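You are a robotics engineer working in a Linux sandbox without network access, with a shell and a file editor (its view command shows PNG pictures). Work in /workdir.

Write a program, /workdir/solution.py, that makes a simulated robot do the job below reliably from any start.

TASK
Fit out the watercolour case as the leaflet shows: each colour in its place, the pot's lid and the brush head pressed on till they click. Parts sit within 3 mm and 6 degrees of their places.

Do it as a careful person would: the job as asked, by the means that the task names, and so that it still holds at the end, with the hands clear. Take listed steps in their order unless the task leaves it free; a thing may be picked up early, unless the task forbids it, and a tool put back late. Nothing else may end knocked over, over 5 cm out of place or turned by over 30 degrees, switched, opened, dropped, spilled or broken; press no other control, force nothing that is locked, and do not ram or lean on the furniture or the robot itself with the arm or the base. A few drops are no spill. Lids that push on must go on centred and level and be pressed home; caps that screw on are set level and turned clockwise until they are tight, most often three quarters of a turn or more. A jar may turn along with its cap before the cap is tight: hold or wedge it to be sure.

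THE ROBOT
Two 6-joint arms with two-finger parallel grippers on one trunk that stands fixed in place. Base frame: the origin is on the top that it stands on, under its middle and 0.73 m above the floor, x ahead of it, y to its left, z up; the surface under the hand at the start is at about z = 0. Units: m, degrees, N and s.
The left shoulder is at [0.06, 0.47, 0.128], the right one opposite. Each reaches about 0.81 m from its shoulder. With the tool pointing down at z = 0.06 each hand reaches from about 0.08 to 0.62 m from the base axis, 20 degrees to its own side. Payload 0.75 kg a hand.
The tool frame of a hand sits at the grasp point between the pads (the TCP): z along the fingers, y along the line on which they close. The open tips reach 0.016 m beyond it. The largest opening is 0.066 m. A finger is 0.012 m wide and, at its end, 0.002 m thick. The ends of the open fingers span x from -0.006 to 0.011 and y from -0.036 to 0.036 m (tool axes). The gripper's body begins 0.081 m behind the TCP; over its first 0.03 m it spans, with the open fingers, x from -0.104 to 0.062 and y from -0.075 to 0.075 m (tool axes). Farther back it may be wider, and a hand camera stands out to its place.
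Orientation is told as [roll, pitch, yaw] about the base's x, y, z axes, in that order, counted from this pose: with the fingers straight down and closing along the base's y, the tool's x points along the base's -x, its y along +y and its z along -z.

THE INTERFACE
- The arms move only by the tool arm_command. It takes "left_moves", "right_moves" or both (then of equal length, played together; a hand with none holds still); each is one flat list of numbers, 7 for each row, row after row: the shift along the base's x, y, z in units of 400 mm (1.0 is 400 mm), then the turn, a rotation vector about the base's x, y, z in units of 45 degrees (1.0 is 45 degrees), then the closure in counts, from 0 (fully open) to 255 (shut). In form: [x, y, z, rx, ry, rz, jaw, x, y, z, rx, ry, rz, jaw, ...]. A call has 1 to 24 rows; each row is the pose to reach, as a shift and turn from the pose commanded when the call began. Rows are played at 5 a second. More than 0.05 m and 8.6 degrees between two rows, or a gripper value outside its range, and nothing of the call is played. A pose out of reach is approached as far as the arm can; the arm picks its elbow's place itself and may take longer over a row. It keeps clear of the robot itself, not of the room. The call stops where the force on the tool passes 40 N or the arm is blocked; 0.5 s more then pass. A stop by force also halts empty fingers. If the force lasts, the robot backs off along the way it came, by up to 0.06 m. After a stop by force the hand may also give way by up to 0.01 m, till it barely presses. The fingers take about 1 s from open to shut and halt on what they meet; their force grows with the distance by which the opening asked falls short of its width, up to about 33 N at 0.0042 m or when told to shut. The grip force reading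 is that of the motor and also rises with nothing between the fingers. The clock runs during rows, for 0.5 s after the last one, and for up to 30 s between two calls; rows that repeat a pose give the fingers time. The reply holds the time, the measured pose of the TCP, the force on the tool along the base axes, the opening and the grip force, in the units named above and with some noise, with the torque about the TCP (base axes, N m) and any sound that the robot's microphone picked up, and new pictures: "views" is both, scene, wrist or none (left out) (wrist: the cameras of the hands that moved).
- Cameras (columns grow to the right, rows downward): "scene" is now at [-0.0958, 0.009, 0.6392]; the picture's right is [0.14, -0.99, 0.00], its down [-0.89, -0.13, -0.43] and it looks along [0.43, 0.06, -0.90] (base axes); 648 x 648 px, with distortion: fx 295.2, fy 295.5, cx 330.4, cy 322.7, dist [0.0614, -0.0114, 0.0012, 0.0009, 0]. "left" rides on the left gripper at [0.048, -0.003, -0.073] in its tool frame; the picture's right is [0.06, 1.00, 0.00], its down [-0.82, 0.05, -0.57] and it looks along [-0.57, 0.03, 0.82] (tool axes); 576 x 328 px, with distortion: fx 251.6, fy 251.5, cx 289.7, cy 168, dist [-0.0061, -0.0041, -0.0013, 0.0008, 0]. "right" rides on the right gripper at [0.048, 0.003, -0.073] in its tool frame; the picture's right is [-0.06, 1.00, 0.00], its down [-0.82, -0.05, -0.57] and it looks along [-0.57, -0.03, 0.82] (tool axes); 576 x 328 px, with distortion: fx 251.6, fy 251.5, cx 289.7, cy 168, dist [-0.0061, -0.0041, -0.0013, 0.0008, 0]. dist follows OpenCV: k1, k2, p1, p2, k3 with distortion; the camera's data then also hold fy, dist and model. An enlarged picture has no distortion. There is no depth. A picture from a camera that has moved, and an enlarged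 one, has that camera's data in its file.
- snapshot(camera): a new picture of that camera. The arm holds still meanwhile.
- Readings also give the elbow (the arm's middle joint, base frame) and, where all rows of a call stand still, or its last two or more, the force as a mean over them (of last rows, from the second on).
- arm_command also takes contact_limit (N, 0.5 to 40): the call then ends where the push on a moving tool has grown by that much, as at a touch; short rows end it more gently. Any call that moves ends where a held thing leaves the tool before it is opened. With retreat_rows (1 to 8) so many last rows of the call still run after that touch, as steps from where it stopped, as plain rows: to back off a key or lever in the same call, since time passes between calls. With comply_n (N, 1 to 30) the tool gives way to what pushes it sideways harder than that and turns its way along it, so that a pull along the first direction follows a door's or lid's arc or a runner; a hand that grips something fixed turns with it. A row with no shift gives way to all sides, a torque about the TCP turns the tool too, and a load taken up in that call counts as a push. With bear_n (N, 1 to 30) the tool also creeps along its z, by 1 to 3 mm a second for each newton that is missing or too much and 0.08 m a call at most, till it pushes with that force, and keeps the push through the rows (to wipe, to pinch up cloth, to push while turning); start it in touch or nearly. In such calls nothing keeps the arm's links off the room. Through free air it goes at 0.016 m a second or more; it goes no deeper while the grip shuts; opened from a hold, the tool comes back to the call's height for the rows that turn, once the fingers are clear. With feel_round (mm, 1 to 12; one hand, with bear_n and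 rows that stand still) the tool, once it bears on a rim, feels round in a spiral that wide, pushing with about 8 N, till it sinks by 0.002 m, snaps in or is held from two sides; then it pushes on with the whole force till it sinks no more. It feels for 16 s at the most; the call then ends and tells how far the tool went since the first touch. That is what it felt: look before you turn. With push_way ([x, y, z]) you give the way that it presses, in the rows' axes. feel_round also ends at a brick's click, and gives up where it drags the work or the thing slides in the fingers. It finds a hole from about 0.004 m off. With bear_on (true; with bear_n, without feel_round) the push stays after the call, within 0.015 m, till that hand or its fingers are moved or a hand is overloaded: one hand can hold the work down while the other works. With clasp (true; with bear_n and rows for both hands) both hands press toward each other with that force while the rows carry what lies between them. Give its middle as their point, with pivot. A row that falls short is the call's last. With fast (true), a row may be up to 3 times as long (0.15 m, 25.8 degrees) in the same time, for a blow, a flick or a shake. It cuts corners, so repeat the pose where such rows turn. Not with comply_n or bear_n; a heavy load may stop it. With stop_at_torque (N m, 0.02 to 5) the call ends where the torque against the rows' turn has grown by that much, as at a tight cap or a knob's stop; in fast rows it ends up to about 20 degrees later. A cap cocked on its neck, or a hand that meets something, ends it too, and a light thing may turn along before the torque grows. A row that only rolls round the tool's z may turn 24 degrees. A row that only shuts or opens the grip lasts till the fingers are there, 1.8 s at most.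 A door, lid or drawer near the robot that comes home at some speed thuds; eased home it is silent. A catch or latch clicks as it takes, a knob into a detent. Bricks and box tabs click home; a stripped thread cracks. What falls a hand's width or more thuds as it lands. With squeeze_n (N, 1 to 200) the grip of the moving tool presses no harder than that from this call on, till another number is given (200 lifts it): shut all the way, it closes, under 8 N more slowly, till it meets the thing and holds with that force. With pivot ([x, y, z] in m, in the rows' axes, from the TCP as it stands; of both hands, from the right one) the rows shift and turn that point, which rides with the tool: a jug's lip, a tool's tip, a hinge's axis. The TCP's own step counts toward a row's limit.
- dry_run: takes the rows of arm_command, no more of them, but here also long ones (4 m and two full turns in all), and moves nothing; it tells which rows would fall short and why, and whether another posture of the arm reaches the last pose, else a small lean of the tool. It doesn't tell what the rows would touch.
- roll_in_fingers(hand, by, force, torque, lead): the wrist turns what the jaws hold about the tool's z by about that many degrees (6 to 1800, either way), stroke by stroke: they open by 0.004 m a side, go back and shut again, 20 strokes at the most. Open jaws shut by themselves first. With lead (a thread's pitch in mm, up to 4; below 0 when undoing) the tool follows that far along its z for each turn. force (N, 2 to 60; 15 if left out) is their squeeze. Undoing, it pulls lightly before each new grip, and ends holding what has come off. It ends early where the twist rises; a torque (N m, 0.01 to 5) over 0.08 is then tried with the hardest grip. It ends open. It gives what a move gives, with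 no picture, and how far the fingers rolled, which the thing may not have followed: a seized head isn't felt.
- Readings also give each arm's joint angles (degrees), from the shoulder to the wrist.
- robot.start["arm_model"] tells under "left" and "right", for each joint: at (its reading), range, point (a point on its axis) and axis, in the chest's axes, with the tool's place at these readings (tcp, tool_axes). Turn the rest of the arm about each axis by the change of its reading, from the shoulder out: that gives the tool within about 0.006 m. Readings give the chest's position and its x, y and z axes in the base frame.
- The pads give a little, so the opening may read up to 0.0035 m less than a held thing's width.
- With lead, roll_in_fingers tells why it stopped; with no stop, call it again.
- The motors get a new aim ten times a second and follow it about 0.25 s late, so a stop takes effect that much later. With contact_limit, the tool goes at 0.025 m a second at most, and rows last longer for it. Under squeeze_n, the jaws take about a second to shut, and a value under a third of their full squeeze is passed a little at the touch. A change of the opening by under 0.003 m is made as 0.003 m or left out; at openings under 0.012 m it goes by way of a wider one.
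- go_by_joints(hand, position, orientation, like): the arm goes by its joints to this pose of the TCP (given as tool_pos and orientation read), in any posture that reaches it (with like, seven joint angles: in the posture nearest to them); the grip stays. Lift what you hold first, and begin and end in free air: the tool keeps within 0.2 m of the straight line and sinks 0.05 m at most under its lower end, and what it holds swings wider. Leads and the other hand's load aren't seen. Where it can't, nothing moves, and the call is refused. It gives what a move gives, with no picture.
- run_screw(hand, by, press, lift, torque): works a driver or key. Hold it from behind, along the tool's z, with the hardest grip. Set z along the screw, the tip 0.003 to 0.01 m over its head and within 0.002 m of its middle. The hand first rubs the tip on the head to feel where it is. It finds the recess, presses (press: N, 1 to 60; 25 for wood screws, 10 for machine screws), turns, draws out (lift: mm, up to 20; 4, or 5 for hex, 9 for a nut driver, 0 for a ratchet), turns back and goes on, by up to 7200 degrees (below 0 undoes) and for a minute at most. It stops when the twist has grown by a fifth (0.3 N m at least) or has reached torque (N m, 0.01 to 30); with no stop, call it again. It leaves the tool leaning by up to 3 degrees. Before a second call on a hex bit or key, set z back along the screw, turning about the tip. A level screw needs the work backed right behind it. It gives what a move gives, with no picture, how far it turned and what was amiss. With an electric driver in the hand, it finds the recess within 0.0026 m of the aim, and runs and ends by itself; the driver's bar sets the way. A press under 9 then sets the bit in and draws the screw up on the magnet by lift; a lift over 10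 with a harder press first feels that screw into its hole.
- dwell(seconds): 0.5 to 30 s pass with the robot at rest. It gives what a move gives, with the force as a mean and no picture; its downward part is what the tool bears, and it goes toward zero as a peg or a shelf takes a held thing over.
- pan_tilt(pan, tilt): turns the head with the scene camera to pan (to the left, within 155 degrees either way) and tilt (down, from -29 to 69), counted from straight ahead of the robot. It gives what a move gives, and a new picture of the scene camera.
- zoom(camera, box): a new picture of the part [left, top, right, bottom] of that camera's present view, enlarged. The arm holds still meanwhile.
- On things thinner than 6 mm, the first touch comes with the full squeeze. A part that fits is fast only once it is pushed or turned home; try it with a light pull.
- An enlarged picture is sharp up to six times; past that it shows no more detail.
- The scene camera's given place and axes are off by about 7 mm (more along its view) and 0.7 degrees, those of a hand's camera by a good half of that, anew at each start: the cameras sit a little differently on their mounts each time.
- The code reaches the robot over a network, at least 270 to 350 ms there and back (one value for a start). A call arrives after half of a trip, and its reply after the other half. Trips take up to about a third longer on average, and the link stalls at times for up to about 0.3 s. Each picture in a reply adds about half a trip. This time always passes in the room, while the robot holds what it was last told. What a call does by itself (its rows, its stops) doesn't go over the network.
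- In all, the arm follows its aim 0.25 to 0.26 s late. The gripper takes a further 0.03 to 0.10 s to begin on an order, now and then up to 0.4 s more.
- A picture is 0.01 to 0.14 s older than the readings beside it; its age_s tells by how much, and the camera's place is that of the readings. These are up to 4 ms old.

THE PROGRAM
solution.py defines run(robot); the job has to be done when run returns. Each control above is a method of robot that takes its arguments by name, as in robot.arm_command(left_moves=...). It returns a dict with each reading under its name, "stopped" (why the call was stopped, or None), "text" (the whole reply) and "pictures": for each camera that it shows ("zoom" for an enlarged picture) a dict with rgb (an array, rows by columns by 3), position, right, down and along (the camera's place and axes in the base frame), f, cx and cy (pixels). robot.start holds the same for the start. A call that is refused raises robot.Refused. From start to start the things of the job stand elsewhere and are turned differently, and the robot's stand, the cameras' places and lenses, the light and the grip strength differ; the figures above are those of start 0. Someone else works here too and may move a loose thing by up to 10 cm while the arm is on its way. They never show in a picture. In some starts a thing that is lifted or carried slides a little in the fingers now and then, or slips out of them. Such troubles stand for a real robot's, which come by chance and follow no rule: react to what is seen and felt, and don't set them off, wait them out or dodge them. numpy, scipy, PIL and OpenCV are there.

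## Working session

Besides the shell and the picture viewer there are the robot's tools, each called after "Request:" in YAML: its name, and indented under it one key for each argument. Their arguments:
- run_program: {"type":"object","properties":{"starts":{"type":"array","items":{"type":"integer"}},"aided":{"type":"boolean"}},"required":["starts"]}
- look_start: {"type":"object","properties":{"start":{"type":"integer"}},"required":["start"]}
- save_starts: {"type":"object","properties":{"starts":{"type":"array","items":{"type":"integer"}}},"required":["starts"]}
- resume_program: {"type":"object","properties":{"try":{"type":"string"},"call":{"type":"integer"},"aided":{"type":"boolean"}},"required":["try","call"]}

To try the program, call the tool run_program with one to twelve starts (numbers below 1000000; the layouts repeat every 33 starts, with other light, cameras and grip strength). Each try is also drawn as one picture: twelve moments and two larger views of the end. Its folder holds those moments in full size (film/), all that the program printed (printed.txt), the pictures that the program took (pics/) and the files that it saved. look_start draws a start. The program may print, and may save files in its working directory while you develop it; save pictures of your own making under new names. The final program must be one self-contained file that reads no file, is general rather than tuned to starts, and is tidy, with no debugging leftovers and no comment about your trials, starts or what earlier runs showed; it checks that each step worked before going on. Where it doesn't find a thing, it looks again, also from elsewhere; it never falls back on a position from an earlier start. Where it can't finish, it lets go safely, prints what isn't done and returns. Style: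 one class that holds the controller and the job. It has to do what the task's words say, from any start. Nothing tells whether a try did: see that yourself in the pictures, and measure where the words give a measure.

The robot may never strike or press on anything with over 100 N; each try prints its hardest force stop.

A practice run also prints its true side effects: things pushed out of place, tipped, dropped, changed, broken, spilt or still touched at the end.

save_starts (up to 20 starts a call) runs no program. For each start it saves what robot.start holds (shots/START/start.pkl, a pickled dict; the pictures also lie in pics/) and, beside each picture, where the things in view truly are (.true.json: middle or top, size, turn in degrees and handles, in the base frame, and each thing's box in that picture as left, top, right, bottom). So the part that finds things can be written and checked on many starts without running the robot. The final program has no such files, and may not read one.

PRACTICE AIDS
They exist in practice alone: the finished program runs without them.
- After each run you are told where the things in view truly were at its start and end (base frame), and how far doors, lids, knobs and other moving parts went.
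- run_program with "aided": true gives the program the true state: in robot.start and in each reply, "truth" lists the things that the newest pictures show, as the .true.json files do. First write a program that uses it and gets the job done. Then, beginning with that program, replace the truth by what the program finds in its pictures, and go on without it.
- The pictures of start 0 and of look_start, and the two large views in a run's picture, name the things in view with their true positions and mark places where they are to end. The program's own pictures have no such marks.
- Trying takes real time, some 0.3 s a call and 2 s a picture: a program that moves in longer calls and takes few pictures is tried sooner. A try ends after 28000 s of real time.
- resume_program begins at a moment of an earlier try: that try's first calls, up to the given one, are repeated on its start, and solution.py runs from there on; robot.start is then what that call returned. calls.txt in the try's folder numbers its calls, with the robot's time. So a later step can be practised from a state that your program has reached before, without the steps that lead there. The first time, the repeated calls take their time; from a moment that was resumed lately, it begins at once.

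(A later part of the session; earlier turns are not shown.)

```bash
cd /workdir; cat src/f_detect.py src/g_plan.py src/h_calibrate.py
```

```text
    # ------------------------------------------------------------ finding parts

    def supports(self):
        return [self.board, self.case] + [place.thing for place in self.places
                                          if place.thing and place.shape is CARRIER]

    def ground(self, points, margin=0.0):
        """Height of the table, the board, the case or a fitted carrier under these points."""
        height = np.zeros(points.shape[:-1])
        for thing in self.supports():
            local = spin(inverse(thing.pose), points - thing.pose[:3, 3])
            over = (np.abs(local[..., :2]) < thing.shape.half[:2] + margin).all(-1)
            height[over] = thing.pose[2, 3] + thing.shape.half[2]
        return height

    def balance(self, view, camera):
        """Works out how white looks in a view, from the table, the board and the case."""
        eye, pixels = view.pose[:3, 3], grid(*[np.linspace(5, size - 5, 20) for size in view.free.shape[::-1]])
        pixels = pixels[in_sight(view, pixels)]
        rays = spin(view.pose, np.column_stack([(pixels - view.centre) / view.f, np.ones(len(pixels))]))
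        low, high = (eye + rays * (level - eye[2]) / rays[:, 2:] for level in (12, 39))
        height = np.where(self.ground(high) > 20, self.ground(high), self.ground(low))
        colours = np.array([np.ones(3), SLATE, WOOD, np.ones(3)])[np.digitize(height, (6, 20, 41))]
        ratios = sample(view.smooth, pixels) / colours + 1e-3
        on_table = (np.abs(carry(inverse(self.case.pose), low)[:, :2]) < (200, 460)).all(1)
        ratios = ratios[on_table] if on_table.sum() > 60 else ratios
        cast = self.casts.setdefault(camera, np.median(ratios / ratios.mean(1, keepdims=True), 0))
        level = ratios.mean(1)
        plain = np.argsort((ratios / cast).std(1) / level)[:len(level) * 2 // 3]
        view.white = cast * np.percentile(level[plain], 70)
        rim = carry(self.board.pose, grid((-1, 1), (-1, 1), [1])[[0, 1, 3, 2, 0]] * BOARD.half)
        for a, b in zip(rim, rim[1:]):
            points = np.linspace(a, b, 80)
            points = points[(points - view.pose[:3, 3]) @ view.pose[:3, 2] > 40]
            cv2.polylines(view.free, [project(view, points).round().astype(np.int32)], False, 0, 6)
        return view

    def vacant_seats(self, model):
        return [self.seat(place) for place in self.places
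                if place.shape is model and place.base.thing and not place.thing]

    def settle(self, view, thing):
        """Slides a thing along its line of sight to where it rests best; returns the misfit."""
        place = thing.pose[:3, 3]
        ray = place - view.pose[:3, 3]
        hull = spin(thing.pose, thing.shape.hull)
        lows = np.arange(0, 96.0)
        places = place + np.outer((lows - hull[:, 2].min() - place[2]) / ray[2], ray)
        points = places[:, None] + hull
        sunk = (self.ground(points, -2) - points[..., 2]).max(1).clip(0)
        flat = lies_flat(thing.pose)
        if flat:
            misfit = sunk + (lows - self.ground(places, 1)).clip(0)
        else:
            clear = points[..., 2] - self.ground(points, 2)
            raised = hull[:, 2] > hull[:, 2].min() + 8
            misfit = sunk + clear.min(1).clip(0) + 0.6 * clear[:, raised].min(1).clip(0)
        for seat in self.vacant_seats(thing.shape):
            away = np.linalg.norm(places - seat[:3, 3] - (0 if flat else 3) * Z, axis=1)
            misfit = np.where(away < (2 if flat else 4), away / 20 - 0.2, misfit)
        thing.pose = rigid(thing.pose[:3, :3], places[np.argmin(misfit - 0.001 * lows)])
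        return misfit.min()

    def candidates(self, view, model, centre, extent):
        """Spots at which the picture may show this model, each with a merit and some rough poses."""
        cell = 3.0 if model is CARRIER else 2.0
        poses = attitudes(model, cell)
        upright = poses[:, 2, 2] > 0.999
        blocks = int(np.ceil(extent * max(model.half[2], 7) / view.pose[2, 3] / cell / 0.9))
        spots = []
        for offset in grid(*[(np.arange(blocks) * 2 + 1 - blocks) * extent / blocks] * 2):
            middle = np.r_[centre[:2] + offset, model.half[2]]
            middle[2] += max(8, self.ground(middle[None])[0] - 4)
            scores, shifts = search(view, model.edges, shift(middle) @ poses, shift(middle),
                                    extent / blocks + cell, cell)
            scores[upright] *= 1.1
            best = scores.max(0)
            for i, j in np.argwhere((best == cv2.dilate(best, np.ones((7, 7)))) & (best > 0.36)):
                near = np.s_[max(i - 3, 0):i + 4, max(j - 3, 0):j + 4]
                local = scores[(slice(None), *near)].reshape(len(poses), -1)
                top = np.r_[np.argmax(local.max(1) * upright), np.argsort(-local.max(1))[:32]]
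                rough = shift(middle + shifts[near].reshape(-1, 3)[local[top].argmax(1)]) @ poses[top]
                merit = local[top].max(1) * colour_fit(view, model, rough)
                chosen = np.unique(np.r_[0, 1 + np.argsort(-merit[1:])[:5]])
                spots.append(SimpleNamespace(view=view, merit=merit.max(), place=rough[merit.argmax(), :3, 3],
                                             poses=rough[chosen[merit[chosen] > 0.7 * merit.max()]]))
        return [spot for spot in spots if spot.merit > 0.25]

    def examine(self, view, model, pose, others, extent=3):
        """Refines a rough pose, and rates (.score) how well the picture shows the model there."""
        thing = SimpleNamespace(shape=model, pose=pose, view=view, looks=0)
        scale = pixels_per_mm(view, pose[:3, 3])
        if lies_flat(pose):
            prior, turns = leeway((5, 5, 1), (0.7, 0.7, 10)), grid([0], [0], (-6, -3, 0, 3, 6))
        else:
            step = min(5, 100 / model.half.max())
            prior, turns = leeway((5, 5, 1.5), 10), step * grid(*[range(-2, 3)] * 3)
        self.settle(view, thing)
        thing.pose = matches(view, thing, extent, turns, others=others)[0]
        fit(view, [(thing, prior)], others, reaches=(round(1.5 + scale), 3, 2))
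        misfit = self.settle(view, thing)
        fit(view, [(thing, prior)], others, reaches=(round(2.2 + scale / 3), 3, 2, 2))
        thing.paints = paint_misfits(view, thing, others) if model is PAN else 0
        colour = colour_fit(view, model, thing.pose[None], others)[0]
        thing.score = (thing.match * colour * min(1, thing.share + 0.3) - 0.03 * misfit
                       + 0.06 * (pose[2, 2] > 0.999) - 0.04 * (pose[2, 2] < -0.1))
        return thing

    def off_limits(self, place):
        """Whether a place lies off the table, in the leaflet or among the neighbour's work."""
        across = carry(inverse(self.case.pose), place[None])[0, 1]
        _, y, z = carry(inverse(self.leaflet.pose), place[None])[0]
        return not -428 < across < 505 or (abs(y) < LEAFLET.half[1] and z < LEAFLET.half[2] + 3)

    def may_be_cell(self, pan):
        """Whether a pan may be just an empty cell of a carrier, which looks grey or unpainted."""
        colourless = min(pan.paints.max(1).min(), pan.paints[:, list(PAINTS).index("grey")].min()) < 0.7
        expected = any(thing.shape is PAN and apart(thing, pan) < 15 for thing in self.earlier)
        return colourless and not expected and self.ground(pan.pose[None, :3, 3], 8)[0] > 41

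    def overlaps(self, view, place, things):
        """Whether, in a view, one of these things takes up a place."""
        eye, supports = view.pose[:3, 3], self.supports()
        loose = [thing for thing in things if all(thing is not support for support in supports)]
        return (covered(place[None] + 10 * unit(place - eye), eye, loose)[0]
                or any(np.linalg.norm(thing.pose[:3, 3] - place) < 10 for thing in loose))

    def detect(self, spots, model, count, others):
        """The things of this model at these spots that don't overlap any other, the best first."""
        examined, kept = [], []
        for spot in sorted(spots, key=lambda spot: -spot.merit):
            sure = [thing for thing in examined if thing.score > model.sure]
            if len(examined) > 4 * count + 3 or (len(sure) >= count and len(examined) > count + 1):
                break
            if self.off_limits(spot.place) or self.overlaps(spot.view, spot.place, others + sure):
                continue
            thing = best_of(self.examine(spot.view, model, pose, others) for pose in spot.poses)
            variants = [] if lies_flat(thing.pose) else [levelled(thing.pose)]
            if model is CARRIER:
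                variants += [thing.pose @ shift(way * CELL_PITCH * X) for way in (1, -1)]
            thing = best_of([thing] + [self.examine(spot.view, model, pose, others) for pose in variants])
            if model is PAN and self.may_be_cell(thing):
                thing.score *= 0.5
            examined.append(thing)
        for thing in sorted(examined, key=lambda thing: -thing.score):
            if thing.score > 0.3 and not self.overlaps(thing.view, thing.pose[:3, 3], others + kept):
                kept.append(thing)
        return kept

    def missing(self, model):
        """How many things of this model are still to be found."""
        wanted = max(1, sum(place.shape is model for place in self.places))
        return wanted - sum(thing.shape is model for thing in self.things)

    def collect(self, tiles, extent):
        """Adds the missing things that these (view, centre) pairs show; returns the doubtful ones.

        A tipped thing is harder to see: it counts as found if it is likely from two sides.
        """
        doubtful = []
        for model in [model for model in PARTS if self.missing(model)]:
            spots = [spot for view, centre in tiles
                     for spot in self.candidates(view, model, centre, extent)]
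            for thing in self.detect(spots, model, self.missing(model), self.things):
                twice = thing.pose[2, 2] < 0.99 and any(
                    other.shape is model and is_likely(other) and apart(other, thing) < 5
                    for other in self.doubts)
                if thing.score + 0.12 * twice > model.sure and self.missing(model):
                    self.things.append(thing)
                else:
                    doubtful.append(thing)
        self.doubts += doubtful
        return sorted(doubtful, key=lambda thing: -thing.score)

    def view_from_side(self, point, distance):
        """Aims a hand camera at a point, from a side that the scene camera misses; returns its arm."""
        away, choices = unit((point - self.scene_pose[:3, 3]) * [1, 1, 0]), []
        for arm in self.arms:
            tools = self.viewpoints(arm, point, distance)
            sides = unit((tools @ arm.mount)[:, :3, 3] - point) @ away
            costs = self.strain(arm, tools) + 8 * np.abs(sides - 0.4) + self.random.uniform(0, 3, len(tools))
            choices += zip(costs, [arm] * len(tools), tools)
        _, arm, tool = min(choices, key=lambda choice: choice[0], default=(None,) * 3)
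        if arm:
            self.make_room(arm)
            self.grip(arm, FULL_OPENING)
            self.travel(arm, tool)
        return arm

    def inspect(self, point, distance, follow_up=True):
        """Looks for the missing things around a point, and more closely at what is likely."""
        arm = self.view_from_side(point, distance)
        if arm:
            view = self.hand_view(arm, point + 0.45 * distance * grid((-1, 1), (-1, 1), [0]))
            for doubt in self.collect([(self.balance(view, arm.name), point)], 0.35 * distance)[:2]:
                if follow_up and is_likely(doubt) and self.missing(doubt.shape):
                    self.inspect(doubt.pose[:3, 3], 0.8 * distance, False)

    def scan(self, x, extent, ys):
        """Searches two rows of squares, x before and behind the case's middle, with the scene camera."""
        tiles = [(self.balance(self.scene_view(centre, (extent + 30, extent + 30, 0)), "scene"), centre)
                 for centre in carry(self.case.pose, grid((-x, x), ys, [-11]))]
        return self.collect(tiles, extent)

    def survey(self):
        """Finds the loose parts with the scene camera; the hands' cameras settle what is doubtful."""
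        self.make_room(None)
        self.follow_case()
        self.earlier, self.doubts = self.loose(), []
        self.things = [self.board, self.case] + [place.thing for place in self.places if place.thing]
        doubtful = self.scan(135, 135, (-300, -30, 240, 430))
        if any(self.missing(place.shape) for place in self.places):
            doubtful += self.scan(320, 70, (-350, -210, -70, 70, 210, 350))
        for hint in self.earlier + sorted(doubtful, key=lambda thing: -thing.score)[:12]:
            point = hint.pose[:3, 3]
            taken = any(apart(thing, hint) < 12 for thing in self.things)
            if hint.shape is not STAND and self.missing(hint.shape) and not taken:
                self.inspect(point, 260 if hint.shape is CARRIER else 190)

    def look_around(self, place):
        """Searches the whole work area with the hands' cameras for the part that belongs in a place."""
        spots = grid((-230, -115, 0, 115, 230), np.arange(460, -400, -120), [-11])
        spots[:, :2] += self.random.uniform(-25, 25, 2)
        side = 1 if place.shape is PAN else -1
        for point in carry(self.case.pose, spots[np.argsort(-side * spots[:, 1], kind="stable")]):
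            self.inspect(point, 240)
            if self.choose(place):
                return
        raise RuntimeError("the %s is not to be found" % place.name)

    # ------------------------------------------------------------ planning

    def obstacles(self, *ignored):
        """The parts and what stands fixed: table, cleats, leaflet, wall, neighbour, robot."""
        foot = self.case.pose @ shift(-self.case.pose[2, 3] * Z)
        fixed = [solid((3000, 3000, 100), shift(-50 * Z)),
                 solid((210, 40, 44), foot), solid((40, 292, 44), foot),
                 solid(2 * LEAFLET.half + [100, 16, 10], self.leaflet.pose),
                 solid((100, 3000, 2000), foot @ shift(415 * X)),
                 solid((330, 600, 24), foot @ shift(-725 * Y)),
                 solid((290, 600, 150), foot @ shift(-755 * Y)),
                 solid((130, 130, 1400), np.eye(4), True)]
        for arm in self.arms:
            base = shift(arm.links.shoulder * [1, 1, 0])
            fixed += [solid((216, 216, 24), base, True), solid((160, 160, 340), base, True)]
        return fixed + [thing for thing in self.things if all(thing is not i for i in ignored)]

    def strain(self, arm, tools):
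        """A cost of the arm's posture at each tool pose; infinite out of reach."""
        q = self.joints(arm, tools)
        slack = np.minimum(q - POSTURE[0], POSTURE[1] - q) / DEG
        lean = angle_between(tools[..., :3, 2], -Z) / DEG
        cost = np.exp(-slack.clip(0) / 12) @ [1, 1, 5, 1, 2, 1] + (lean / 25) ** 2
        folded = q[:, 2] > 120 * DEG
        if folded.any():
            cost[folded] += (22 - room_to_base(arm.links, q[folded])).clip(0) / 4
        return np.where((slack.min(-1) > 0) & (lean < 65), cost, np.inf)

    def grasp_costs(self, arm, model, pose, obstacles, wanted=True):
        """For each grasp of a model at this pose, its least cost and the tool pose that has it."""
        options = self.grasps[model.name]
        tools = pose @ symmetries(model)[:, None] @ options.poses
        cost = np.where(wanted & (tools[..., 2, 2] < -0.4), options.costs, np.inf)
        for lift in (0, 30):
            open_ = np.isfinite(cost)
            if open_.any():
                cost[open_] += self.strain(arm, shift(lift * Z) @ tools[open_]) / 2
        for width in np.unique(options.widths):
            open_ = np.isfinite(cost) & (options.widths == width)
            if open_.any():
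                room = clearance(tools[open_], gripper_points(width + 8), obstacles)
                cost[open_] += np.where(room > 0.3, 3 / (room.clip(0) + 0.5), np.inf)
        return cost.min(0), tools[cost.argmin(0), np.arange(cost.shape[1])]

    def is_allowed(self, arm, tool):
        """Whether the robot lets a hand come this near to its base, as a dry run tells."""
        inward = unit((arm.links.shoulder - tool[:3, 3]) * [1, 1, 0])
        outside, q = self.joints(arm, shift([60 * Z - 100 * inward, 4 * inward - 3 * Z]) @ tool)
        if room_to_base(arm.links, q) > 22:
            return True
        aims = np.vstack([np.linspace(arm.aim, outside, 12)[1:], q + lead(q, 0)])
        return "short" not in self.robot.dry_run(**self.rows(arm, aims, 85))["text"]

    def resting_poses(self, thing, near, count=200):
        """Free places where a thing can be put down, level, on the way to a point."""
        model, poses = thing.shape, []
        obstacles = [obstacle for obstacle in self.obstacles(thing, self.board)[1:]]
        hull = np.pad(model.hull, ((0, 0), (0, 1)))
        faces = [Z] if thing.pose[2, 2] > 0.4 else [Z, Z, X, Y][:3 if model.is_round else 4]
        for _ in range(12 * count):
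            pose = turn(Z, self.random.uniform(0, 2 * np.pi)) @ levelled(np.eye(4), faces[len(poses) % len(faces)])
            pose[:2, 3] = self.case.pose[:2, 3] + self.random.uniform((-230, -380), (140, 380))
            points = carry(pose, model.hull)
            ground = np.r_[self.ground(points, 6), self.ground(points, -6)]
            if np.ptp(ground) < 1 and ground[0] < 20:
                pose[2, 3] = ground[0] - points[:, 2].min()
                poses.append(pose)
        poses = np.array(poses)
        room = clearance(poses, hull, obstacles)
        detour = sum(np.linalg.norm(poses[:, :3, 3] - end, axis=1) for end in (thing.pose[:3, 3], near))
        cost = np.where(room > 10, detour / 250 + 20 / room.clip(1), np.inf)
        best = [i for i in np.argsort(cost)[:count] if np.isfinite(cost[i])]
        return poses[best], cost[best]

    def plan(self, thing, seat=None, variety=0):
        """The next transfer that brings a thing to its seat, or just aside: arm, grasp and goal.

        Random costs of up to variety lead to other grasps than those that have failed.
        """
        model, obstacles, plans = thing.shape, self.obstacles(thing), []
        picks = ends = [self.grasp_costs(arm, model, thing.pose, obstacles) for arm in self.arms]
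        for arm, (costs, tools) in zip(self.arms, picks):
            for i in np.flatnonzero(np.isfinite(costs)):
                costs[i] += 0 if self.is_allowed(arm, tools[i]) else np.inf
        whims = variety * self.random.random((2, len(picks[0][0]))) ** 0.3

        def ready(pose):
            return pose[2, 2] > 0.5 or model.is_round

        def consider(side, puts, extra, final):
            cost = picks[side][0] + puts[0] + extra + whims[side]
            best = cost.argmin()
            grasp = inverse(thing.pose) @ picks[side][1][best]
            plans.append(SimpleNamespace(
                cost=cost[best], arm=self.arms[side], grasp=grasp, final=final,
                width=self.grasps[model.name].widths[best], goal=puts[1][best] @ inverse(grasp)))

        if seat is not None:
            ends = [self.grasp_costs(arm, model, seat, obstacles) for arm in self.arms]
            for side in (0, 1) if ready(thing.pose) else ():
                consider(side, ends[side], 0, True)
        if all(plan.cost > 10 - variety / 2 for plan in plans):
            for pose, detour in zip(*self.resting_poses(thing, (thing.pose if seat is None else seat)[:3, 3])):
                puts = [self.grasp_costs(arm, model, pose, obstacles,
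                                         np.isfinite(np.minimum(pick[0], end[0])))
                        for arm, pick, end in zip(self.arms, picks, ends)]
                onward = min([25 + 10 * (1 - pose[2, 2])]
                             + [(put[0] + end[0]).min() for put, end in zip(puts, ends) if ready(pose)])
                for side in (0, 1):
                    consider(side, puts[side], 2 + detour + onward, False)
        best = min(plans, key=lambda plan: plan.cost)
        return best if np.isfinite(best.cost) else None

    def plan_rest(self, arm):
        """A free spot nearby where the arm can put down what it holds."""
        poses, costs = self.resting_poses(arm.held, arm.held.pose[:3, 3])
        tools = poses @ arm.grasp
        room = clearance(tools, gripper_points(arm.opening + 9), self.obstacles(arm.held))
        strain = (self.strain(arm, tools) + self.strain(arm, shift(30 * Z) @ tools)) / 2
        return poses[np.argmin(costs + strain.clip(0, 1e4) + 30 * (1 - room).clip(0))]

    # ------------------------------------------------------------ calibrating

    def viewpoints(self, arm, target, distance):
        """Tool poses from which the hand camera looks down on a point, the easiest first."""
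        tools = all_pairs(turn(Z, DEG * np.arange(0, 360, 20)) @ DOWN, turn(Y, DEG * np.arange(-30, 31, 15)))
        in_view = carry(tools @ arm.mount, distance * unit(np.array([[0, -0.3, 1.0]])))[:, 0]
        tools = shift(target - in_view) @ tools
        cost = self.strain(arm, tools)
        cost[clearance(tools, gripper_points(FULL_OPENING), self.obstacles()) < 25] = np.inf
        return tools[[i for i in np.argsort(cost) if np.isfinite(cost[i])]]

    def calibrate_mount(self, arm):
        """Finds how the hand camera sits relative to the fingertips."""
        corners = grid([0], (-45, 45), (30, -25))
        view = self.hand_view(arm, carry(self.tool(arm), corners))
        view.pose, view.free[:] = arm.mount, 1
        fingers = SimpleNamespace(shape=finger_shape(arm.opening), pose=np.eye(4))
        fingers.pose = matches(view, fingers, 9, depths=np.arange(-12, 13, 2))[0]
        fit(view, [(fingers, leeway(4, 0.3))], reaches=(6, 5, 4, 3, 2, 2))
        arm.mount = inverse(fingers.pose) @ arm.mount
        return fingers.match

    def calibrate(self, arm):
        """Fits the arm's joint offsets and base to sightings of the case from unlike postures."""
        targets = carry(self.case.pose, grid((-50, 50), (-70, 70), [11]))
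        tools = np.vstack([self.viewpoints(arm, target, distance)[:14]
                           for target in targets for distance in (215, 260)])
        postures, sightings = self.joints(arm, tools) * [3, 2, 2, 1, 1, 0.7], []
        novelty = -self.strain(arm, tools)

        def misfits(x):
            arm.offsets, arm.base = x[:6], nudged(shift(arm.links.shoulder), x[6:]) @ shift(-arm.links.shoulder)
            errors = [gap(self.tool(arm, q), tool) * np.repeat([1, 200], 3) for q, tool in sightings]
            return np.r_[np.ravel(errors), x / np.repeat([3 * DEG, 12, 1.2 * DEG], (6, 3, 3))]

        x = np.zeros(12)
            chosen = novelty.argmax()
            distances = np.linalg.norm(postures - postures[chosen], axis=1)
            novelty = np.minimum(novelty, distances) if tried else distances
            try:
                self.travel(arm, tools[chosen])
            except self.troubles as trouble:
                self.note(trouble)
            if not tried:
                self.calibrate_mount(arm)
            view = self.hand_view(arm, carry(self.case.pose, CASE.hull))
            seen = SimpleNamespace(shape=CASE, pose=self.case.pose)
            rough = len(sightings) < 3
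            doubt = 1 if rough else 0.35
            seen.pose = matches(view, seen, 45 * doubt, doubt * grid(*[(-3, 0, 3)] * 2, range(-8, 9, 2)),
                                doubt * np.arange(-14, 15, 7))[0]
            fit(view, [(seen, leeway(15, 5))], reaches=(8, 6, 5, 4, 3, 2, 2))
            if seen.match > 0.45:
                view.pose = self.case.pose @ inverse(seen.pose) @ view.pose
                self.balance(view, arm.name)
                sightings.append((arm.q, view.pose @ inverse(arm.mount)))
                x = least_squares(misfits, x, loss="soft_l1", x_scale="jac").x
                misfits(x)
            if len(sightings) == 7:
                return
        raise RuntimeError("the %s hand's camera doesn't show the case" % arm.name)
```

```bash
cd /workdir; cat dev/devjob.py; cat dev/ed.py; cat dev/s.py; cat dev/off.py
```

```text
import pickle,copy,time,os
from main import *
import main
np.set_printoptions(precision=2,suppress=True,linewidth=200)
def short(p):return gap(p,np.eye(4))/np.repeat([1,DEG],3)
def dg(a,b):return gap(a,b)/np.repeat([1,DEG],3)
MODELS={m.name:m for m in(*PARTS,CASE,BOARD,LEAFLET)}
def fake_leaflet(J):return SimpleNamespace(shape=LEAFLET,pose=J.case.pose@shift((195,12,-26))@turn(Y,-60*DEG)@shift(LEAFLET.half*[1,0,-1]))
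def draw(v,things,others=(),sc=1):
    im=cv2.resize(np.ascontiguousarray(np.clip(v.rgb,0,255).astype(np.uint8)[...,::-1]),None,fx=sc,fy=sc,interpolation=cv2.INTER_CUBIC)
    for t in things:
        e=visible_edges(v,t,others);off,st=seek_edges(v,e,2);tol=0.6+0.12*pixels_per_mm(v,t.pose[:3,3])
        for p,w,o,s in zip(e.pixels,e.weights,off,st):
            f=np.exp(-.5*(o/tol)**2)*np.sqrt(s*s/(s*s+9))
            cv2.circle(im,tuple(int(x) for x in np.round(((p+.5)*sc-.5)*16)),int(8+16*w),(0,int(255*f),int(255*(1-f))),-1,cv2.LINE_AA,4)
    return im
class Counter:
    def __init__(s,robot,n=0):s.r=robot;s.n=n;s.start=robot.start;s.Refused=robot.Refused;s.keys=set(robot.start);s.hook=None
    def __getattr__(s,name):
        f=getattr(s.r,name)
        def call(**k):
            s.n+=1;r=f(**k)
            if s.hook:s.hook(name,r)
            return r
        return call
class Pk(pickle.Pickler):
    def persistent_id(s,o):
        if isinstance(o,SimpleNamespace):
            if hasattr(o,'hull'):return o.name
            if hasattr(o,'smooth'):return 'view'
class Un(pickle.Unpickler):
    def persistent_load(s,i):return MODELS.get(i)
class Dev(Job):
    def save(s):
        Pk(open(f'dbg/state{s.robot.n}.pk','wb')).dump({k:v for k,v in vars(s).items() if k not in('robot','out','pics','reply','grasps','truth','troubles') and not callable(v)});s.log('state',s.robot.n)
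    @classmethod
    def resume(cls,robot,run,n):
        import glob
        s=cls.__new__(cls);vars(s).update(Un(open(glob.glob(f'/workdir/runs/{run}*/dbg/state{n}.pk')[0],'rb')).load())
        s.robot=Counter(robot,n);s.robot.hook=s.hook;s.out=open('log.txt','w');s.pics=[];s.t0=time.time();os.makedirs('dbg',exist_ok=True);s.grasps={m.name:grasps(m) for m in PARTS};s.prepare=lambda:None;s.nt=0;s.troubles=(RuntimeError,ValueError,robot.Refused);s.clicks=0;s.earlier=getattr(s,"earlier",[]);s.leaflet=getattr(s,"leaflet",None) or fake_leaflet(s)
        for a in s.arms:a.clicked=False
        for p,f in zip(s.places,places_in(s.case)):vars(p).update({k:v for k,v in vars(f).items() if k not in('thing','base')})
        return s
    def hook(s,name,r):
        if r.get('heard'):s.log('HEARD',r['heard'])
    def go(s,f=None):
        try:(f or s.run)()
        except Exception as e:
            import traceback;s.log('EXC',traceback.format_exc()[-700:] if not isinstance(e,KeyError) else e)
        finally:s.dump()
    def __init__(s,robot):
        s.t0=time.time();s.pics=[];s.tag='';s.out=open('log.txt','w');s.n=0;s.t=0;s.truth=robot.start.get('truth',[]);os.makedirs('dbg',exist_ok=True);robot=Counter(robot);robot.hook=s.hook;super().__init__(robot)
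    def log(s,*a):print(s.n,'%.0fs'%s.t,*[('%.2f'%x if isinstance(x,float) else x) for x in a],file=s.out,flush=True)
    def read(s,arm,reply):
        super().read(arm,reply);s.t=reply.get('t',0);s.reply=reply
        if reply.get('stopped'):s.log('STOPPED',reply['stopped'])
        if 'out of reach' in reply.get('text',''):s.log('SHORT',[l for l in reply['text'].split('\n') if 'out of reach' in l],(arm.q/DEG).round())
    def show(s,label,things,v=None,others=None):
        im=draw(v or s.view,things,s.things if others is None else others);cv2.putText(im,f'{s.n} {label}',(4,14),0,.5,(0,255,255));cv2.imwrite(f'dbg/{s.n:03d}_{label.split()[0]}.png',im)
    def hand_view(s,arm,points):
        v=s.view=super().hand_view(arm,points);s.n+=1
        s.keep(dict(n=s.n,casts=s.casts,drift=arm.drift,placed={p.name:[i for i,t in enumerate(s.things) if t is p.thing] for p in s.places if p.thing},camera=arm.name,rgb=v.rgb.astype(np.uint8),f=v.f,centre=v.centre,pose=v.pose,tag=s.tag,opening=arm.opening,tool=s.tool(arm),q=arm.q,free=np.packbits(v.free),held=arm.held and arm.held.shape.name,grasp=arm.grasp,things=[(t.shape.name,t.pose.copy()) for t in s.things]))
        return v
    def keep(s,d):pickle.dump(d,open(f'dbg/{s.n:03d}.pkl','wb'))
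    def survey(s):
        super().survey();s.log('survey',[(t.shape.name,round(float(t.score),2)) for t in s.things if hasattr(t,'score') and t.score<.66],'missing',[m.name for m in PARTS if s.missing(m)])
    def inspect(s,point,distance,follow_up=True):
        if not s.sweep and not any(s.missing(p.shape) for p in s.places if p.name in s.only):return
        n=len(s.things);super().inspect(point,distance,follow_up);s.log('inspect',point,[(t.shape.name,round(float(t.score),2),t.pose[:3,3],t.pose[2,2].round(2)) for t in s.things[n:]]);s.show('inspect',s.things[n:])
    def plan(s,thing,seat=None,variety=0):
        p=super().plan(thing,seat,variety)
        if getattr(s,'dry',None):s.log('dry',len(s.dry),'ok',sorted(a for a,b in s.dry if b)[::6],'no',sorted(a for a,b in s.dry if not b)[::-6]);s.dry=[]
        if p:s.log('== plan',s.tag,p.arm.name,'final' if p.final else 'stage',float(p.cost),'lean',(angle_between(np.array([(thing.pose@p.grasp)[:3,2],(p.goal@p.grasp)[:3,2]]),-Z)/DEG).round(),thing.pose[:3,3].round(),p.goal[:3,3].round())
        return p
    only=None;sweep=True
    def advance(s,place):
        if s.only and place.name not in s.only:return
        s.tag=place.name;s.save();return super().advance(place)
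    def refind(s,arm,thing):
        b=thing.pose
        try:super().refind(arm,thing)
        finally:s.log('refind',float(thing.score),dg(thing.pose,b).round(1),*([list(PAINTS)[thing.paints.min(0).argmin()],thing.paints.min(1)] if thing.shape is PAN else []));s.show('refind %.2f'%thing.score,[thing])
    def take(s,thing,plan):
        try:super().take(thing,plan)
        finally:s.log('took',plan.arm.opening,float(plan.width))
    def measure_grasp(s,arm,others=()):
        b=inverse(arm.grasp)
        try:super().measure_grasp(arm,others)
        finally:s.log('  grasp',float(arm.held.match),dg(inverse(arm.grasp),b));s.show('grasp',[arm.held],others=())
    def register(s,arm,place):
        b=arm.drift;bp=place.base.thing.pose;super().register(arm,place);base=place.base.thing;T=s.tool(arm)
        s.log('  reg',float(s.case.match),float(base.match),dg(T,inverse(arm.drift)@T),*(['base',dg(base.pose,bp)[[0,1,5]]] if base is not s.case else []))
        s.show('register',[s.case]+[base]*(base is not s.case)+[arm.held]*bool(arm.held))
    def lower(s,arm,goal,height):
        s.goal=goal;a=dg(s.tool(arm)@inverse(arm.grasp),goal);r=super().lower(arm,goal,height)
        s.log('  lower',float(height),a[[0,1,2,5]],'->',dg(s.tool(arm)@inverse(arm.grasp),goal),'f',arm.force.round());return r
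    def play(s,arm,aims,**k):
        q0,a0=arm.q,arm.aim
        try:return super().play(arm,aims,**k)
        finally:
            if s.pressing:s.log('    p',dg(s.tool(arm)@inverse(arm.grasp),s.goal).round(1),arm.force.round())
            r=s.reply;s.pics.append(dict(arm=arm.name,q0=q0,a0=a0,aim=aims[-1],q=arm.q,bias=arm.bias,anchored=arm.anchored,f=r[arm.name+'_contact_force'],mf=r.get(arm.name+'_mean force'),m=r[arm.name+'_moment'],held=bool(arm.held),k=k,t=s.t,stopped=r['stopped'],rows=len(aims)))
    def move(s,arm,path,pace=40,free=True):
        s.before=s.tool(arm),arm.q;s.moves=getattr(s,'moves',0)+1;super().move(arm,path,pace,free)
    def plunge(s,arm,goal,place):
        depth=place.depth;s.goal=goal;s.moves=0;super().plunge(arm,goal,place);T,q=s.before;h=(T@inverse(arm.grasp)-goal)[2,3];r=s.has_entered(arm,goal,place);F=shift(-place.shape.half[2]*Z)
        s.cross=s.tool(arm,s.swung(arm,q,depth-h))@inverse(arm.grasp)
        s.log('  plunge',r,s.moves,'h %.1f'%(h-depth),dg(s.cross@F,shift(depth*Z)@goal@F)[[0,1,3,4,5]].round(1),'->',dg(s.tool(arm)@inverse(arm.grasp)@F,goal@F)[:3].round(1),'f',arm.force.round());return r
    def rub(s,arm,goal,radius,centre):
        r=super().rub(arm,goal,radius,centre);s.goal=goal;F=shift(-arm.held.shape.half[2]*Z);s.log('  rub',radius,dg(s.tool(arm)@inverse(arm.grasp)@F,s.goal@F).round(1),'f',arm.force.round());return r
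    def push_home(s,arm,goal,place):
        r=super().push_home(arm,goal,place)
        if not r or place.depth>8:s.log('  HOME' if r else '  NOT HOME',dg(s.tool(arm)@inverse(arm.grasp),goal).round(1))
        return r
    def is_allowed(s,arm,tool):
        n=s.robot.n;r=super().is_allowed(arm,tool)
        if s.robot.n>n:s.dry=getattr(s,'dry',[])+[(round(float(room_to_base(arm.links,s.joints(arm,tool)))),r)]
        return r
    def press(s,arm,goal):
        s.goal=goal;s.pressing=True
        try:r=super().press(arm,goal)
        finally:s.pressing=False
    pressing=False
    def let_go(s,arm):
        super().let_go(arm)
    def note(s,trouble):
        s.log('TROUBLE',trouble);s.nt=getattr(s,'nt',0)+1
        if isinstance(trouble,ValueError):
            import traceback;s.log(traceback.format_exc()[-600:])
        if s.nt>getattr(s,'limit',6):raise KeyError('too many troubles')
    def sits(s,view,thing,place):
        import main
        got={};fb=main.fit_best
        def spy(v,item,*a,**k):fb(v,item,*a,**k);got['pose']=item.pose
        main.fit_best=spy
        try:r=super().sits(view,thing,place)
        finally:main.fit_best=fb
        t=SimpleNamespace(shape=thing.shape,pose=got['pose']);N=[*PAINTS,'white'];m=paint_misfits(view,t,[o for o in s.things if o is not thing]) if thing.shape is PAN else None
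        if m is not None:m=np.r_[m[0],m[1,0]]
        s.log('CHECK' if view.shade else 'REVIEW',place.name,bool(r),float(thing.match),dg(nearest_twin(t.shape,t.pose,s.seat(place)),s.seat(place)).round(1),*([N[np.argsort(m)[0]],N[np.argsort(m)[1]],float(np.sort(m)[1])] if m is not None else []))
        if not view.shade:s.n+=1
        s.show('check',[t],view,[o for o in s.things if o is not thing]);return r
    def dump(s):
        s.log('END real %.0f cpu %.0f'%(time.time()-s.t0,time.process_time()),[p.name for p in s.places if not p.thing and (not s.only or p.name in s.only)])
        pickle.dump(dict(start=s.robot.start,pics=s.pics,case=s.case.pose,scene=s.scene_pose,board=s.board.pose,casts=s.casts,arms=[{k:v for k,v in vars(a).items() if k!='held'} for a in s.arms]),open('log.pkl','wb'))
def sub(path,a,b,count=1):
    path='/workdir/'+path;s=open(path).read();assert a in s,(path,a);open(path,'w').write(s.replace(a,b) if count==0 else s.replace(a,b,count))
def between(path,a,b,new):
    path='/workdir/'+path;s=open(path).read();i=s.index(a);j=s.index(b,i) if b else len(s);open(path,'w').write(s[:i]+new+s[j:])
import sys,glob,cv2,os
sys.path.insert(0,'/workdir/dev')
from plot import sheet
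run=sorted(glob.glob('/workdir/runs/'+sys.argv[1]+'*'))[0];F=[]
for a in sys.argv[4:]:F+=sorted(glob.glob(f'{run}/dbg/*{a}*.png'))
sc=float(sys.argv[3]);print([os.path.basename(f) for f in F])
sheet([cv2.resize(cv2.imread(f),None,fx=sc,fy=sc,interpolation=cv2.INTER_AREA) for f in F],int(sys.argv[2]))
import sys,glob,os
os.environ['OMP_NUM_THREADS']=os.environ['OPENBLAS_NUM_THREADS']='1'
sys.path.insert(0,'/workdir');sys.path.insert(0,'/workdir/dev')
from devjob import *
from plot import sheet
def rundir(run):return sorted(glob.glob('/workdir/runs/'+run+'*'))[0]
def load(run,n):
    """An offline job, frozen at hand view n."""
    p=pickle.load(open(f'{rundir(run)}/dbg/{n:03d}.pkl','rb'))
    J=Job.__new__(Job);J.things=[SimpleNamespace(shape=MODELS[m],pose=q) for m,q in p['things']]
    J.board,J.case=J.things[:2];J.places=places_in(J.case);J.casts=p['casts'];J.grasps={m.name:grasps(m) for m in PARTS} if 0 else None
    for pl in J.places:
        if 'placed' in p:
            if p['placed'].get(pl.name):pl.thing=J.things[p['placed'][pl.name][0]]
        elif pl.base.thing:
            pl.thing=next((t for t in J.things if t.shape is pl.shape and np.linalg.norm((t.pose-J.seat(pl))[:3,3])<1.5),None)
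    v=make_view(dict(rgb=p['rgb'],f=p['f'],cx=p['centre'][0],cy=p['centre'][1]),p['pose'])
    v.free=np.unpackbits(p['free'])[:v.free.size].reshape(v.free.shape).copy()
    v.shade=.45;J.doubts=[];J.earlier=[];J.leaflet=fake_leaflet(J);J.p=p;J.view=v;J.look_at=lambda *a,**k:J.balance(v,p['camera']);J.tool=lambda arm,q=None:arm.drift@inverse(p.get('drift',np.eye(4)))@p['tool']
    J.arm=SimpleNamespace(name=p['camera'],opening=p['opening'],grasp=p['grasp'],drift=p.get('drift',np.eye(4)),held=None)
    if p['held']:
        c=[t for t in J.things if t.shape.name==p['held'] and all(t is not pl.thing for pl in J.places)]
        J.arm.held=min(c,key=lambda t:np.linalg.norm((t.pose-p['tool'])[:3,3]))
    return J
def nearest(J,name=None):
    T=J.p['tool'];c=[t for t in J.things[2:] if name in(None,t.shape.name)]
    return min(c,key=lambda t:np.linalg.norm((inverse(T)@t.pose)[:3,3]*[1,1,.1]))
def numbers(run,kind):return sorted(int(os.path.basename(f)[:-len(kind)-5]) for f in glob.glob(f'{rundir(run)}/dbg/*_{kind}.png'))
import json
def scene_job(run,state=None):
    r=rundir(run);L=pickle.load(open(r+'/log.pkl','rb'))
    f=sorted(glob.glob(r+'/dbg/state*.pk'),key=lambda s:int(s.split('state')[-1][:-3]))
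    f=f[0] if state is None else [x for x in f if int(x.split('state')[-1][:-3])<=state][-1]
    J=Job.__new__(Job);vars(J).update(Un(open(f,'rb')).load());J.r=r;J.earlier=getattr(J,"earlier",[]);J.leaflet=getattr(J,"leaflet",None) or fake_leaflet(J);return J
def scene_pic(J,n):
    f=f'{J.r}/pics/{n:03d}_zoom.json';j=json.load(open(f));im=cv2.imread(f[:-4]+'png')[...,::-1]
    return J.balance(make_view(dict(rgb=im,f=j['f'],cx=j['cx'],cy=j['cy']),J.scene_pose),'scene') if im.shape[0]==648 else None
```

```bash
cd /workdir/dev; cat t16.py; python3 t16.py 034 2>&1 | tail -30; grep -nE "dish" ../runs/034_start42/log.txt | head; 
```

```text
import glob,re,sys,collections
rows=[]
for r in sorted(sum([glob.glob(f'../runs/{p}_*') for p in sys.argv[1:]],[])):
    cur=None
    for l in open(r+'/log.txt'):
        m=re.search(r'== plan (.*) (left|right) (final|stage) (\S+) lean \[ *(\d+)\. +(\d+)\.\]',l)
        if m:cur=dict(run=r[8:],name=m[1],arm=m[2],final=m[3],cost=float(m[4]),lean=int(m[6]),pl=0,rub=0,nh=0,res='',reg=[]);rows.append(cur)
        if not cur or cur['res']:continue
        cur['pl']+=' plunge ' in l;cur['rub']+=' rub ' in l;cur['nh']+='NOT HOME' in l
        if ' reg ' in l:cur['reg'].append(float(l.split()[3]))
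        if 'CHECK' in l:cur['res']='ok' if 'True' in l else 'BAD'
        if 'TROUBLE' in l:cur['res']='TROUBLE'
P='yellow orange red pink purple blue teal green beige brown grey black'.split()
G=collections.defaultdict(list)
for c in rows:
    if c['pl']:G['pan' if c['name'] in P else c['name'].split()[-1]].append(c)
for k,v in G.items():
    print(k,len(v),'rubs',sorted(collections.Counter(min(c['rub'],9) for c in v).items()))
    if k!='pan':print('   ',' '.join(f"{c['arm'][0]}{c['lean']}:{c['rub']}{'!'*c['nh']}{'' if c['res']=='ok' else c['res'][:1]}" for c in sorted(v,key=lambda c:c['lean'])))
    else:print('   ',' '.join(f"{c['arm'][0]}{c['lean']}:{c['rub']}{'' if c['res']=='ok' else c['res'][:1]}" for c in sorted(v,key=lambda c:c['lean']) if c['rub']>3 or c['res']!='ok'))
carrier 18 rubs [(0, 2), (1, 7), (2, 5), (3, 1), (6, 1), (9, 2)]
    l0:2 l0:1 l0:1 l0:1 l0:1 l7:6 l8:3 l15:0 r15:1 r22:2 r30:1 r30:0 r30:2 r30:2 r30:31T r30:1 r37:31T r37:2
pan 96 rubs [(0, 29), (1, 44), (2, 17), (3, 3), (4, 2), (8, 1)]
    l0:4 l0:4 l7:1B l8:8
dish 8 rubs [(0, 3), (1, 2), (2, 1), (4, 1), (5, 1)]
    l0:0 l7:1 l7:5!! l15:2 l15:0 l30:0 r37:1 r37:4!!T
block 7 rubs [(0, 4), (1, 3)]
    l0:0 l0:0 l0:1 r7:0 r15:1 r22:0 r30:1
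pot 7 rubs [(0, 2), (1, 4), (3, 1)]
    r15:1 r15:1 r22:0 r22:1 r22:0 l23:1! r23:3
lid 7 rubs [(0, 1), (1, 3), (2, 1), (3, 1), (5, 1)]
    r8:2 l8:1 l15:0 r15:1 r15:5 r23:3 r23:1
handle 7 rubs [(0, 2), (1, 1), (2, 1), (3, 1), (4, 1), (7, 1)]
    r22:4 r22:3 r22:0 r22:1 r22:2 r22:7 r22:0
head 7 rubs [(0, 1), (1, 4), (3, 1), (9, 1)]
    r22:1 r22:0 r22:1 r22:3 r22:1 r22:1 r22:11
358:205 2229s == plan dish left final 2.67 lean [8. 7.] [170. -92.   9.] [303. 166.  40.]
386:218 2338s CHECK dish True 0.70 [-2.   0.1  0.3 -0.4  0.1 -0.1]
495:271 2662s REVIEW dish True 0.54 [ 0.6 -1.2  0.8 -1.   0.4 -0. ]
```

```bash
cd /workdir/runs; grep -lE "carrier doesn't go in" 034_*/log.txt; f=$(grep -lE "carrier doesn't go in" 034_*/log.txt | head -1); n=$(grep -n "carrier doesn't go in" $f | head -1 | cut -d: -f1); sed -n "$((n-62)),$((n+3))p" $f | cut -c1-150
```

```text
034_start40/log.txt
034_start42/log.txt
16 114s survey [('stand', 0.53), ('handle', 0.65)] missing []
16 114s state 54
16 114s == plan far carrier right final 13.60 lean [38. 37.] [ 409. -190.   19.] [423. 115.  39.]
17 154s refind 0.75 [ 2.6  2.5 -0.9  0.3  0.1  0.5]
17 167s took 37.50 38.00
18 176s   grasp 0.57 [-0.09 -0.04 -0.67 -0.1   0.16  0.08]
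19 176s   reg 0.45 0.45 [ 0.83  0.98 -0.59 -0.03 -0.04 -0.12]
20 182s   grasp 0.55 [ 0.07 -0.03 -0.23 -0.11  0.05  0.1 ]
21 182s   reg 0.43 0.43 [ 0.77  0.95 -0.4  -0.07 -0.03 -0.09]
21 194s   plunge False 7 h 5.4 [-0.9 -0.2 -0.4  0.5  0. ] -> [-0.8  0.1  4.8] f [-10. -13.   1.]
21 199s   rub 2.20 [-0.8  1.5  4.2  0.3  0.1 -0.1] f [3. 4. 5.]
21 204s   rub 3 [-0.9  1.4  4.2  0.1 -0.  -0.1] f [6. 8. 6.]
21 208s   rub 3.80 [ 0.3 -1.4  2.1 -0.6 -0.2 -0. ] f [-6. -8.  3.]
22 208s   grasp 0.60 [-0.19 -0.05 -0.31 -0.09  0.85  0.04]
23 208s   reg 0.42 0.42 [ 0.81  1.45 -0.39 -0.08 -0.07 -0.04]
23 222s   plunge False 8 h 5.0 [-0.3 -0.7 -1.1 -0.  -0.1] -> [ 0.6 -1.6  2.6] f [0. 0. 2.]
23 227s   rub 2.20 [ 1.4 -1.6  3.1 -0.4 -0.4 -0. ] f [-5. -6.  5.]
23 232s   rub 3 [ 0.7  0.1  2.4  0.   0.2 -0.4] f [1. 0. 4.]
23 237s   rub 3.80 [ 0.2 -1.   2.7 -0.2  0.5 -0.2] f [ -9. -10.   3.]
23 242s   rub 4.60 [ 0.6 -0.1  2.2  0.4  0.3 -0.6] f [ 9. 11.  7.]
24 242s   grasp 0.59 [-0.11 -0.   -0.13 -0.08  0.26 -0.12]
25 242s   reg 0.39 0.39 [ 1.15  1.52 -0.36 -0.08 -0.1   0.01]
25 256s   plunge False 8 h 1.5 [ 0.3  0.5  0.9 -0.1 -0.2] -> [0.8 0.1 2.9] f [-4. -5.  2.]
25 260s   rub 2.20 [ 1.2 -1.2  3.3 -0.   0.3 -0.3] f [-4. -4.  4.]
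25 265s   rub 3 [ 1.2 -0.9  3.5  0.4  0.8 -0.2] f [6. 6. 6.]
25 270s   rub 3.80 [ 0.9 -0.8  3.6  0.5  0.9 -0.4] f [7. 8. 6.]
25 275s   rub 4.60 [ 1.  -0.4  3.5  0.5  0.9 -0.2] f [-4. -8.  3.]
26 275s   grasp 0.59 [ 0.43 -0.04 -0.24  0.04  1.13 -0.09]
27 275s   reg 0.39 0.39 [ 0.87  1.47 -0.39 -0.08 -0.11  0.11]
27 290s   plunge False 8 h 10.8 [1.  1.1 0.1 0.7 0.3] -> [1.4 1.8 6.1] f [-10. -12.   4.]
27 294s   rub 2.20 [-1.2  1.9  4.4  1.   1.2 -0.5] f [1. 0. 5.]
27 299s   rub 3 [-2.2  1.   4.1  0.5  1.  -0.5] f [6. 8. 6.]
27 304s   rub 3.80 [-1.   1.1  3.9  0.4  0.4 -0.5] f [-1. -0.  6.]
27 309s   rub 4.60 [ 0.5  0.4  1.6  0.4  0.1 -0.4] f [-0. -0.  5.]
28 309s   grasp 0.57 [-0.62  0.08 -0.16 -0.14 -0.57  0.04]
29 309s   reg 0.40 0.40 [ 1.39  1.75 -0.5  -0.09 -0.11  0.1 ]
29 323s   plunge False 8 h 3.5 [ 0.6 -0.3  0.5  0.1 -0. ] -> [1.1 0.6 2.8] f [-4. -4.  1.]
29 328s   rub 2.20 [ 1.  -1.1  3.  -0.1  0.2 -0.2] f [-4. -4.  3.]
29 332s   rub 3 [ 0.9 -1.3  2.9 -0.1  0.3 -0.2] f [ 0. -0.  6.]
29 337s   rub 3.80 [ 1.  -0.5  3.1  0.2  0.4 -0.2] f [-0. -1.  4.]
29 342s   rub 4.60 [ 0.9 -0.5  3.1  0.3  0.7 -0.3] f [-1. -1.  4.]
30 342s   grasp 0.58 [-0.04 -0.04 -0.02 -0.01  0.71  0.04]
31 342s   reg 0.41 0.41 [ 1.16  1.97 -0.46 -0.12 -0.12  0.19]
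31 355s   plunge False 7 h 6.0 [-0.1  0.2  0.3  0.4  0.2] -> [0.8 0.1 3.4] f [ -8. -11.   1.]
31 360s   rub 2.20 [ 0.7 -1.   3.6  0.3  0.9 -0.1] f [-1. -3.  6.]
31 364s   rub 3 [ 1.2 -0.6  3.6  0.4  0.7 -0.2] f [-2. -3.  5.]
31 369s   rub 3.80 [ 1.  -0.3  3.7  0.7  0.9 -0.1] f [4. 3. 7.]
31 374s   rub 4.60 [ 1.  -0.2  3.5  0.5  0.9 -0.2] f [-2. -4.  4.]
32 374s   grasp 0.55 [ 0.3  -0.02 -0.3   0.03  1.61 -0.08]
33 374s   reg 0.39 0.39 [ 1.03  1.84 -0.57 -0.18 -0.14  0.16]
33 388s   plunge False 8 h 1.9 [-0.5 -0.1  0.4  0.7  0.3] -> [0.2 0.3 4.1] f [ -6. -10.   1.]
33 393s   rub 2.20 [ 0.3  0.3  3.7  0.8  1.  -0.4] f [1. 0. 3.]
33 398s   rub 3 [ 0.4  0.   3.7  0.8  1.1 -0.5] f [-4. -5.  2.]
33 402s   rub 3.80 [ 0.6 -0.8  3.9  0.5  1.  -0.4] f [-6. -8.  3.]
33 407s   rub 4.60 [ 0.9  0.1  3.8  0.7  1.2 -0.5] f [6. 5. 5.]
34 407s   grasp 0.56 [ 0.08  0.03 -0.04 -0.09  1.55 -0.24]
35 407s   reg 0.42 0.42 [ 0.82  1.77 -0.37 -0.17 -0.15  0.09]
35 420s   plunge False 7 h 5.3 [-0.2 -0.2  0.1  0.3  0.2] -> [0.  1.  5.1] f [-1. -4.  4.]
35 425s   rub 2.20 [ 0.4  0.1  3.2  0.6  1.  -0.3] f [-4. -4.  2.]
35 430s   rub 3 [ 0.3  0.3  3.2  0.8  1.1 -0.4] f [4. 5. 5.]
35 434s   rub 3.80 [ 0.1  0.3  3.2  0.7  1.1 -0.3] f [-3. -4.  4.]
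35 439s   rub 4.60 [ 0.2  0.3  3.2  0.6  1.1 -0.4] f [-3. -5.  4.]
35 439s TROUBLE the far carrier doesn't go in
36 451s   grasp 0.53 [ 0.5  -0.05  0.87  0.18 -0.09  0.43]
36 458s   lower -3.00 [0.23 0.51 6.6  0.05] -> [ 0.02  0.38  0.28  0.35 -0.35  0.19] f [-2.  1.  6.]
37 528s inspect [184.23  98.73  19.22] [('block', 0.73, array([185.82,  99.46,  18.81]), np.float64(0.96))]
```

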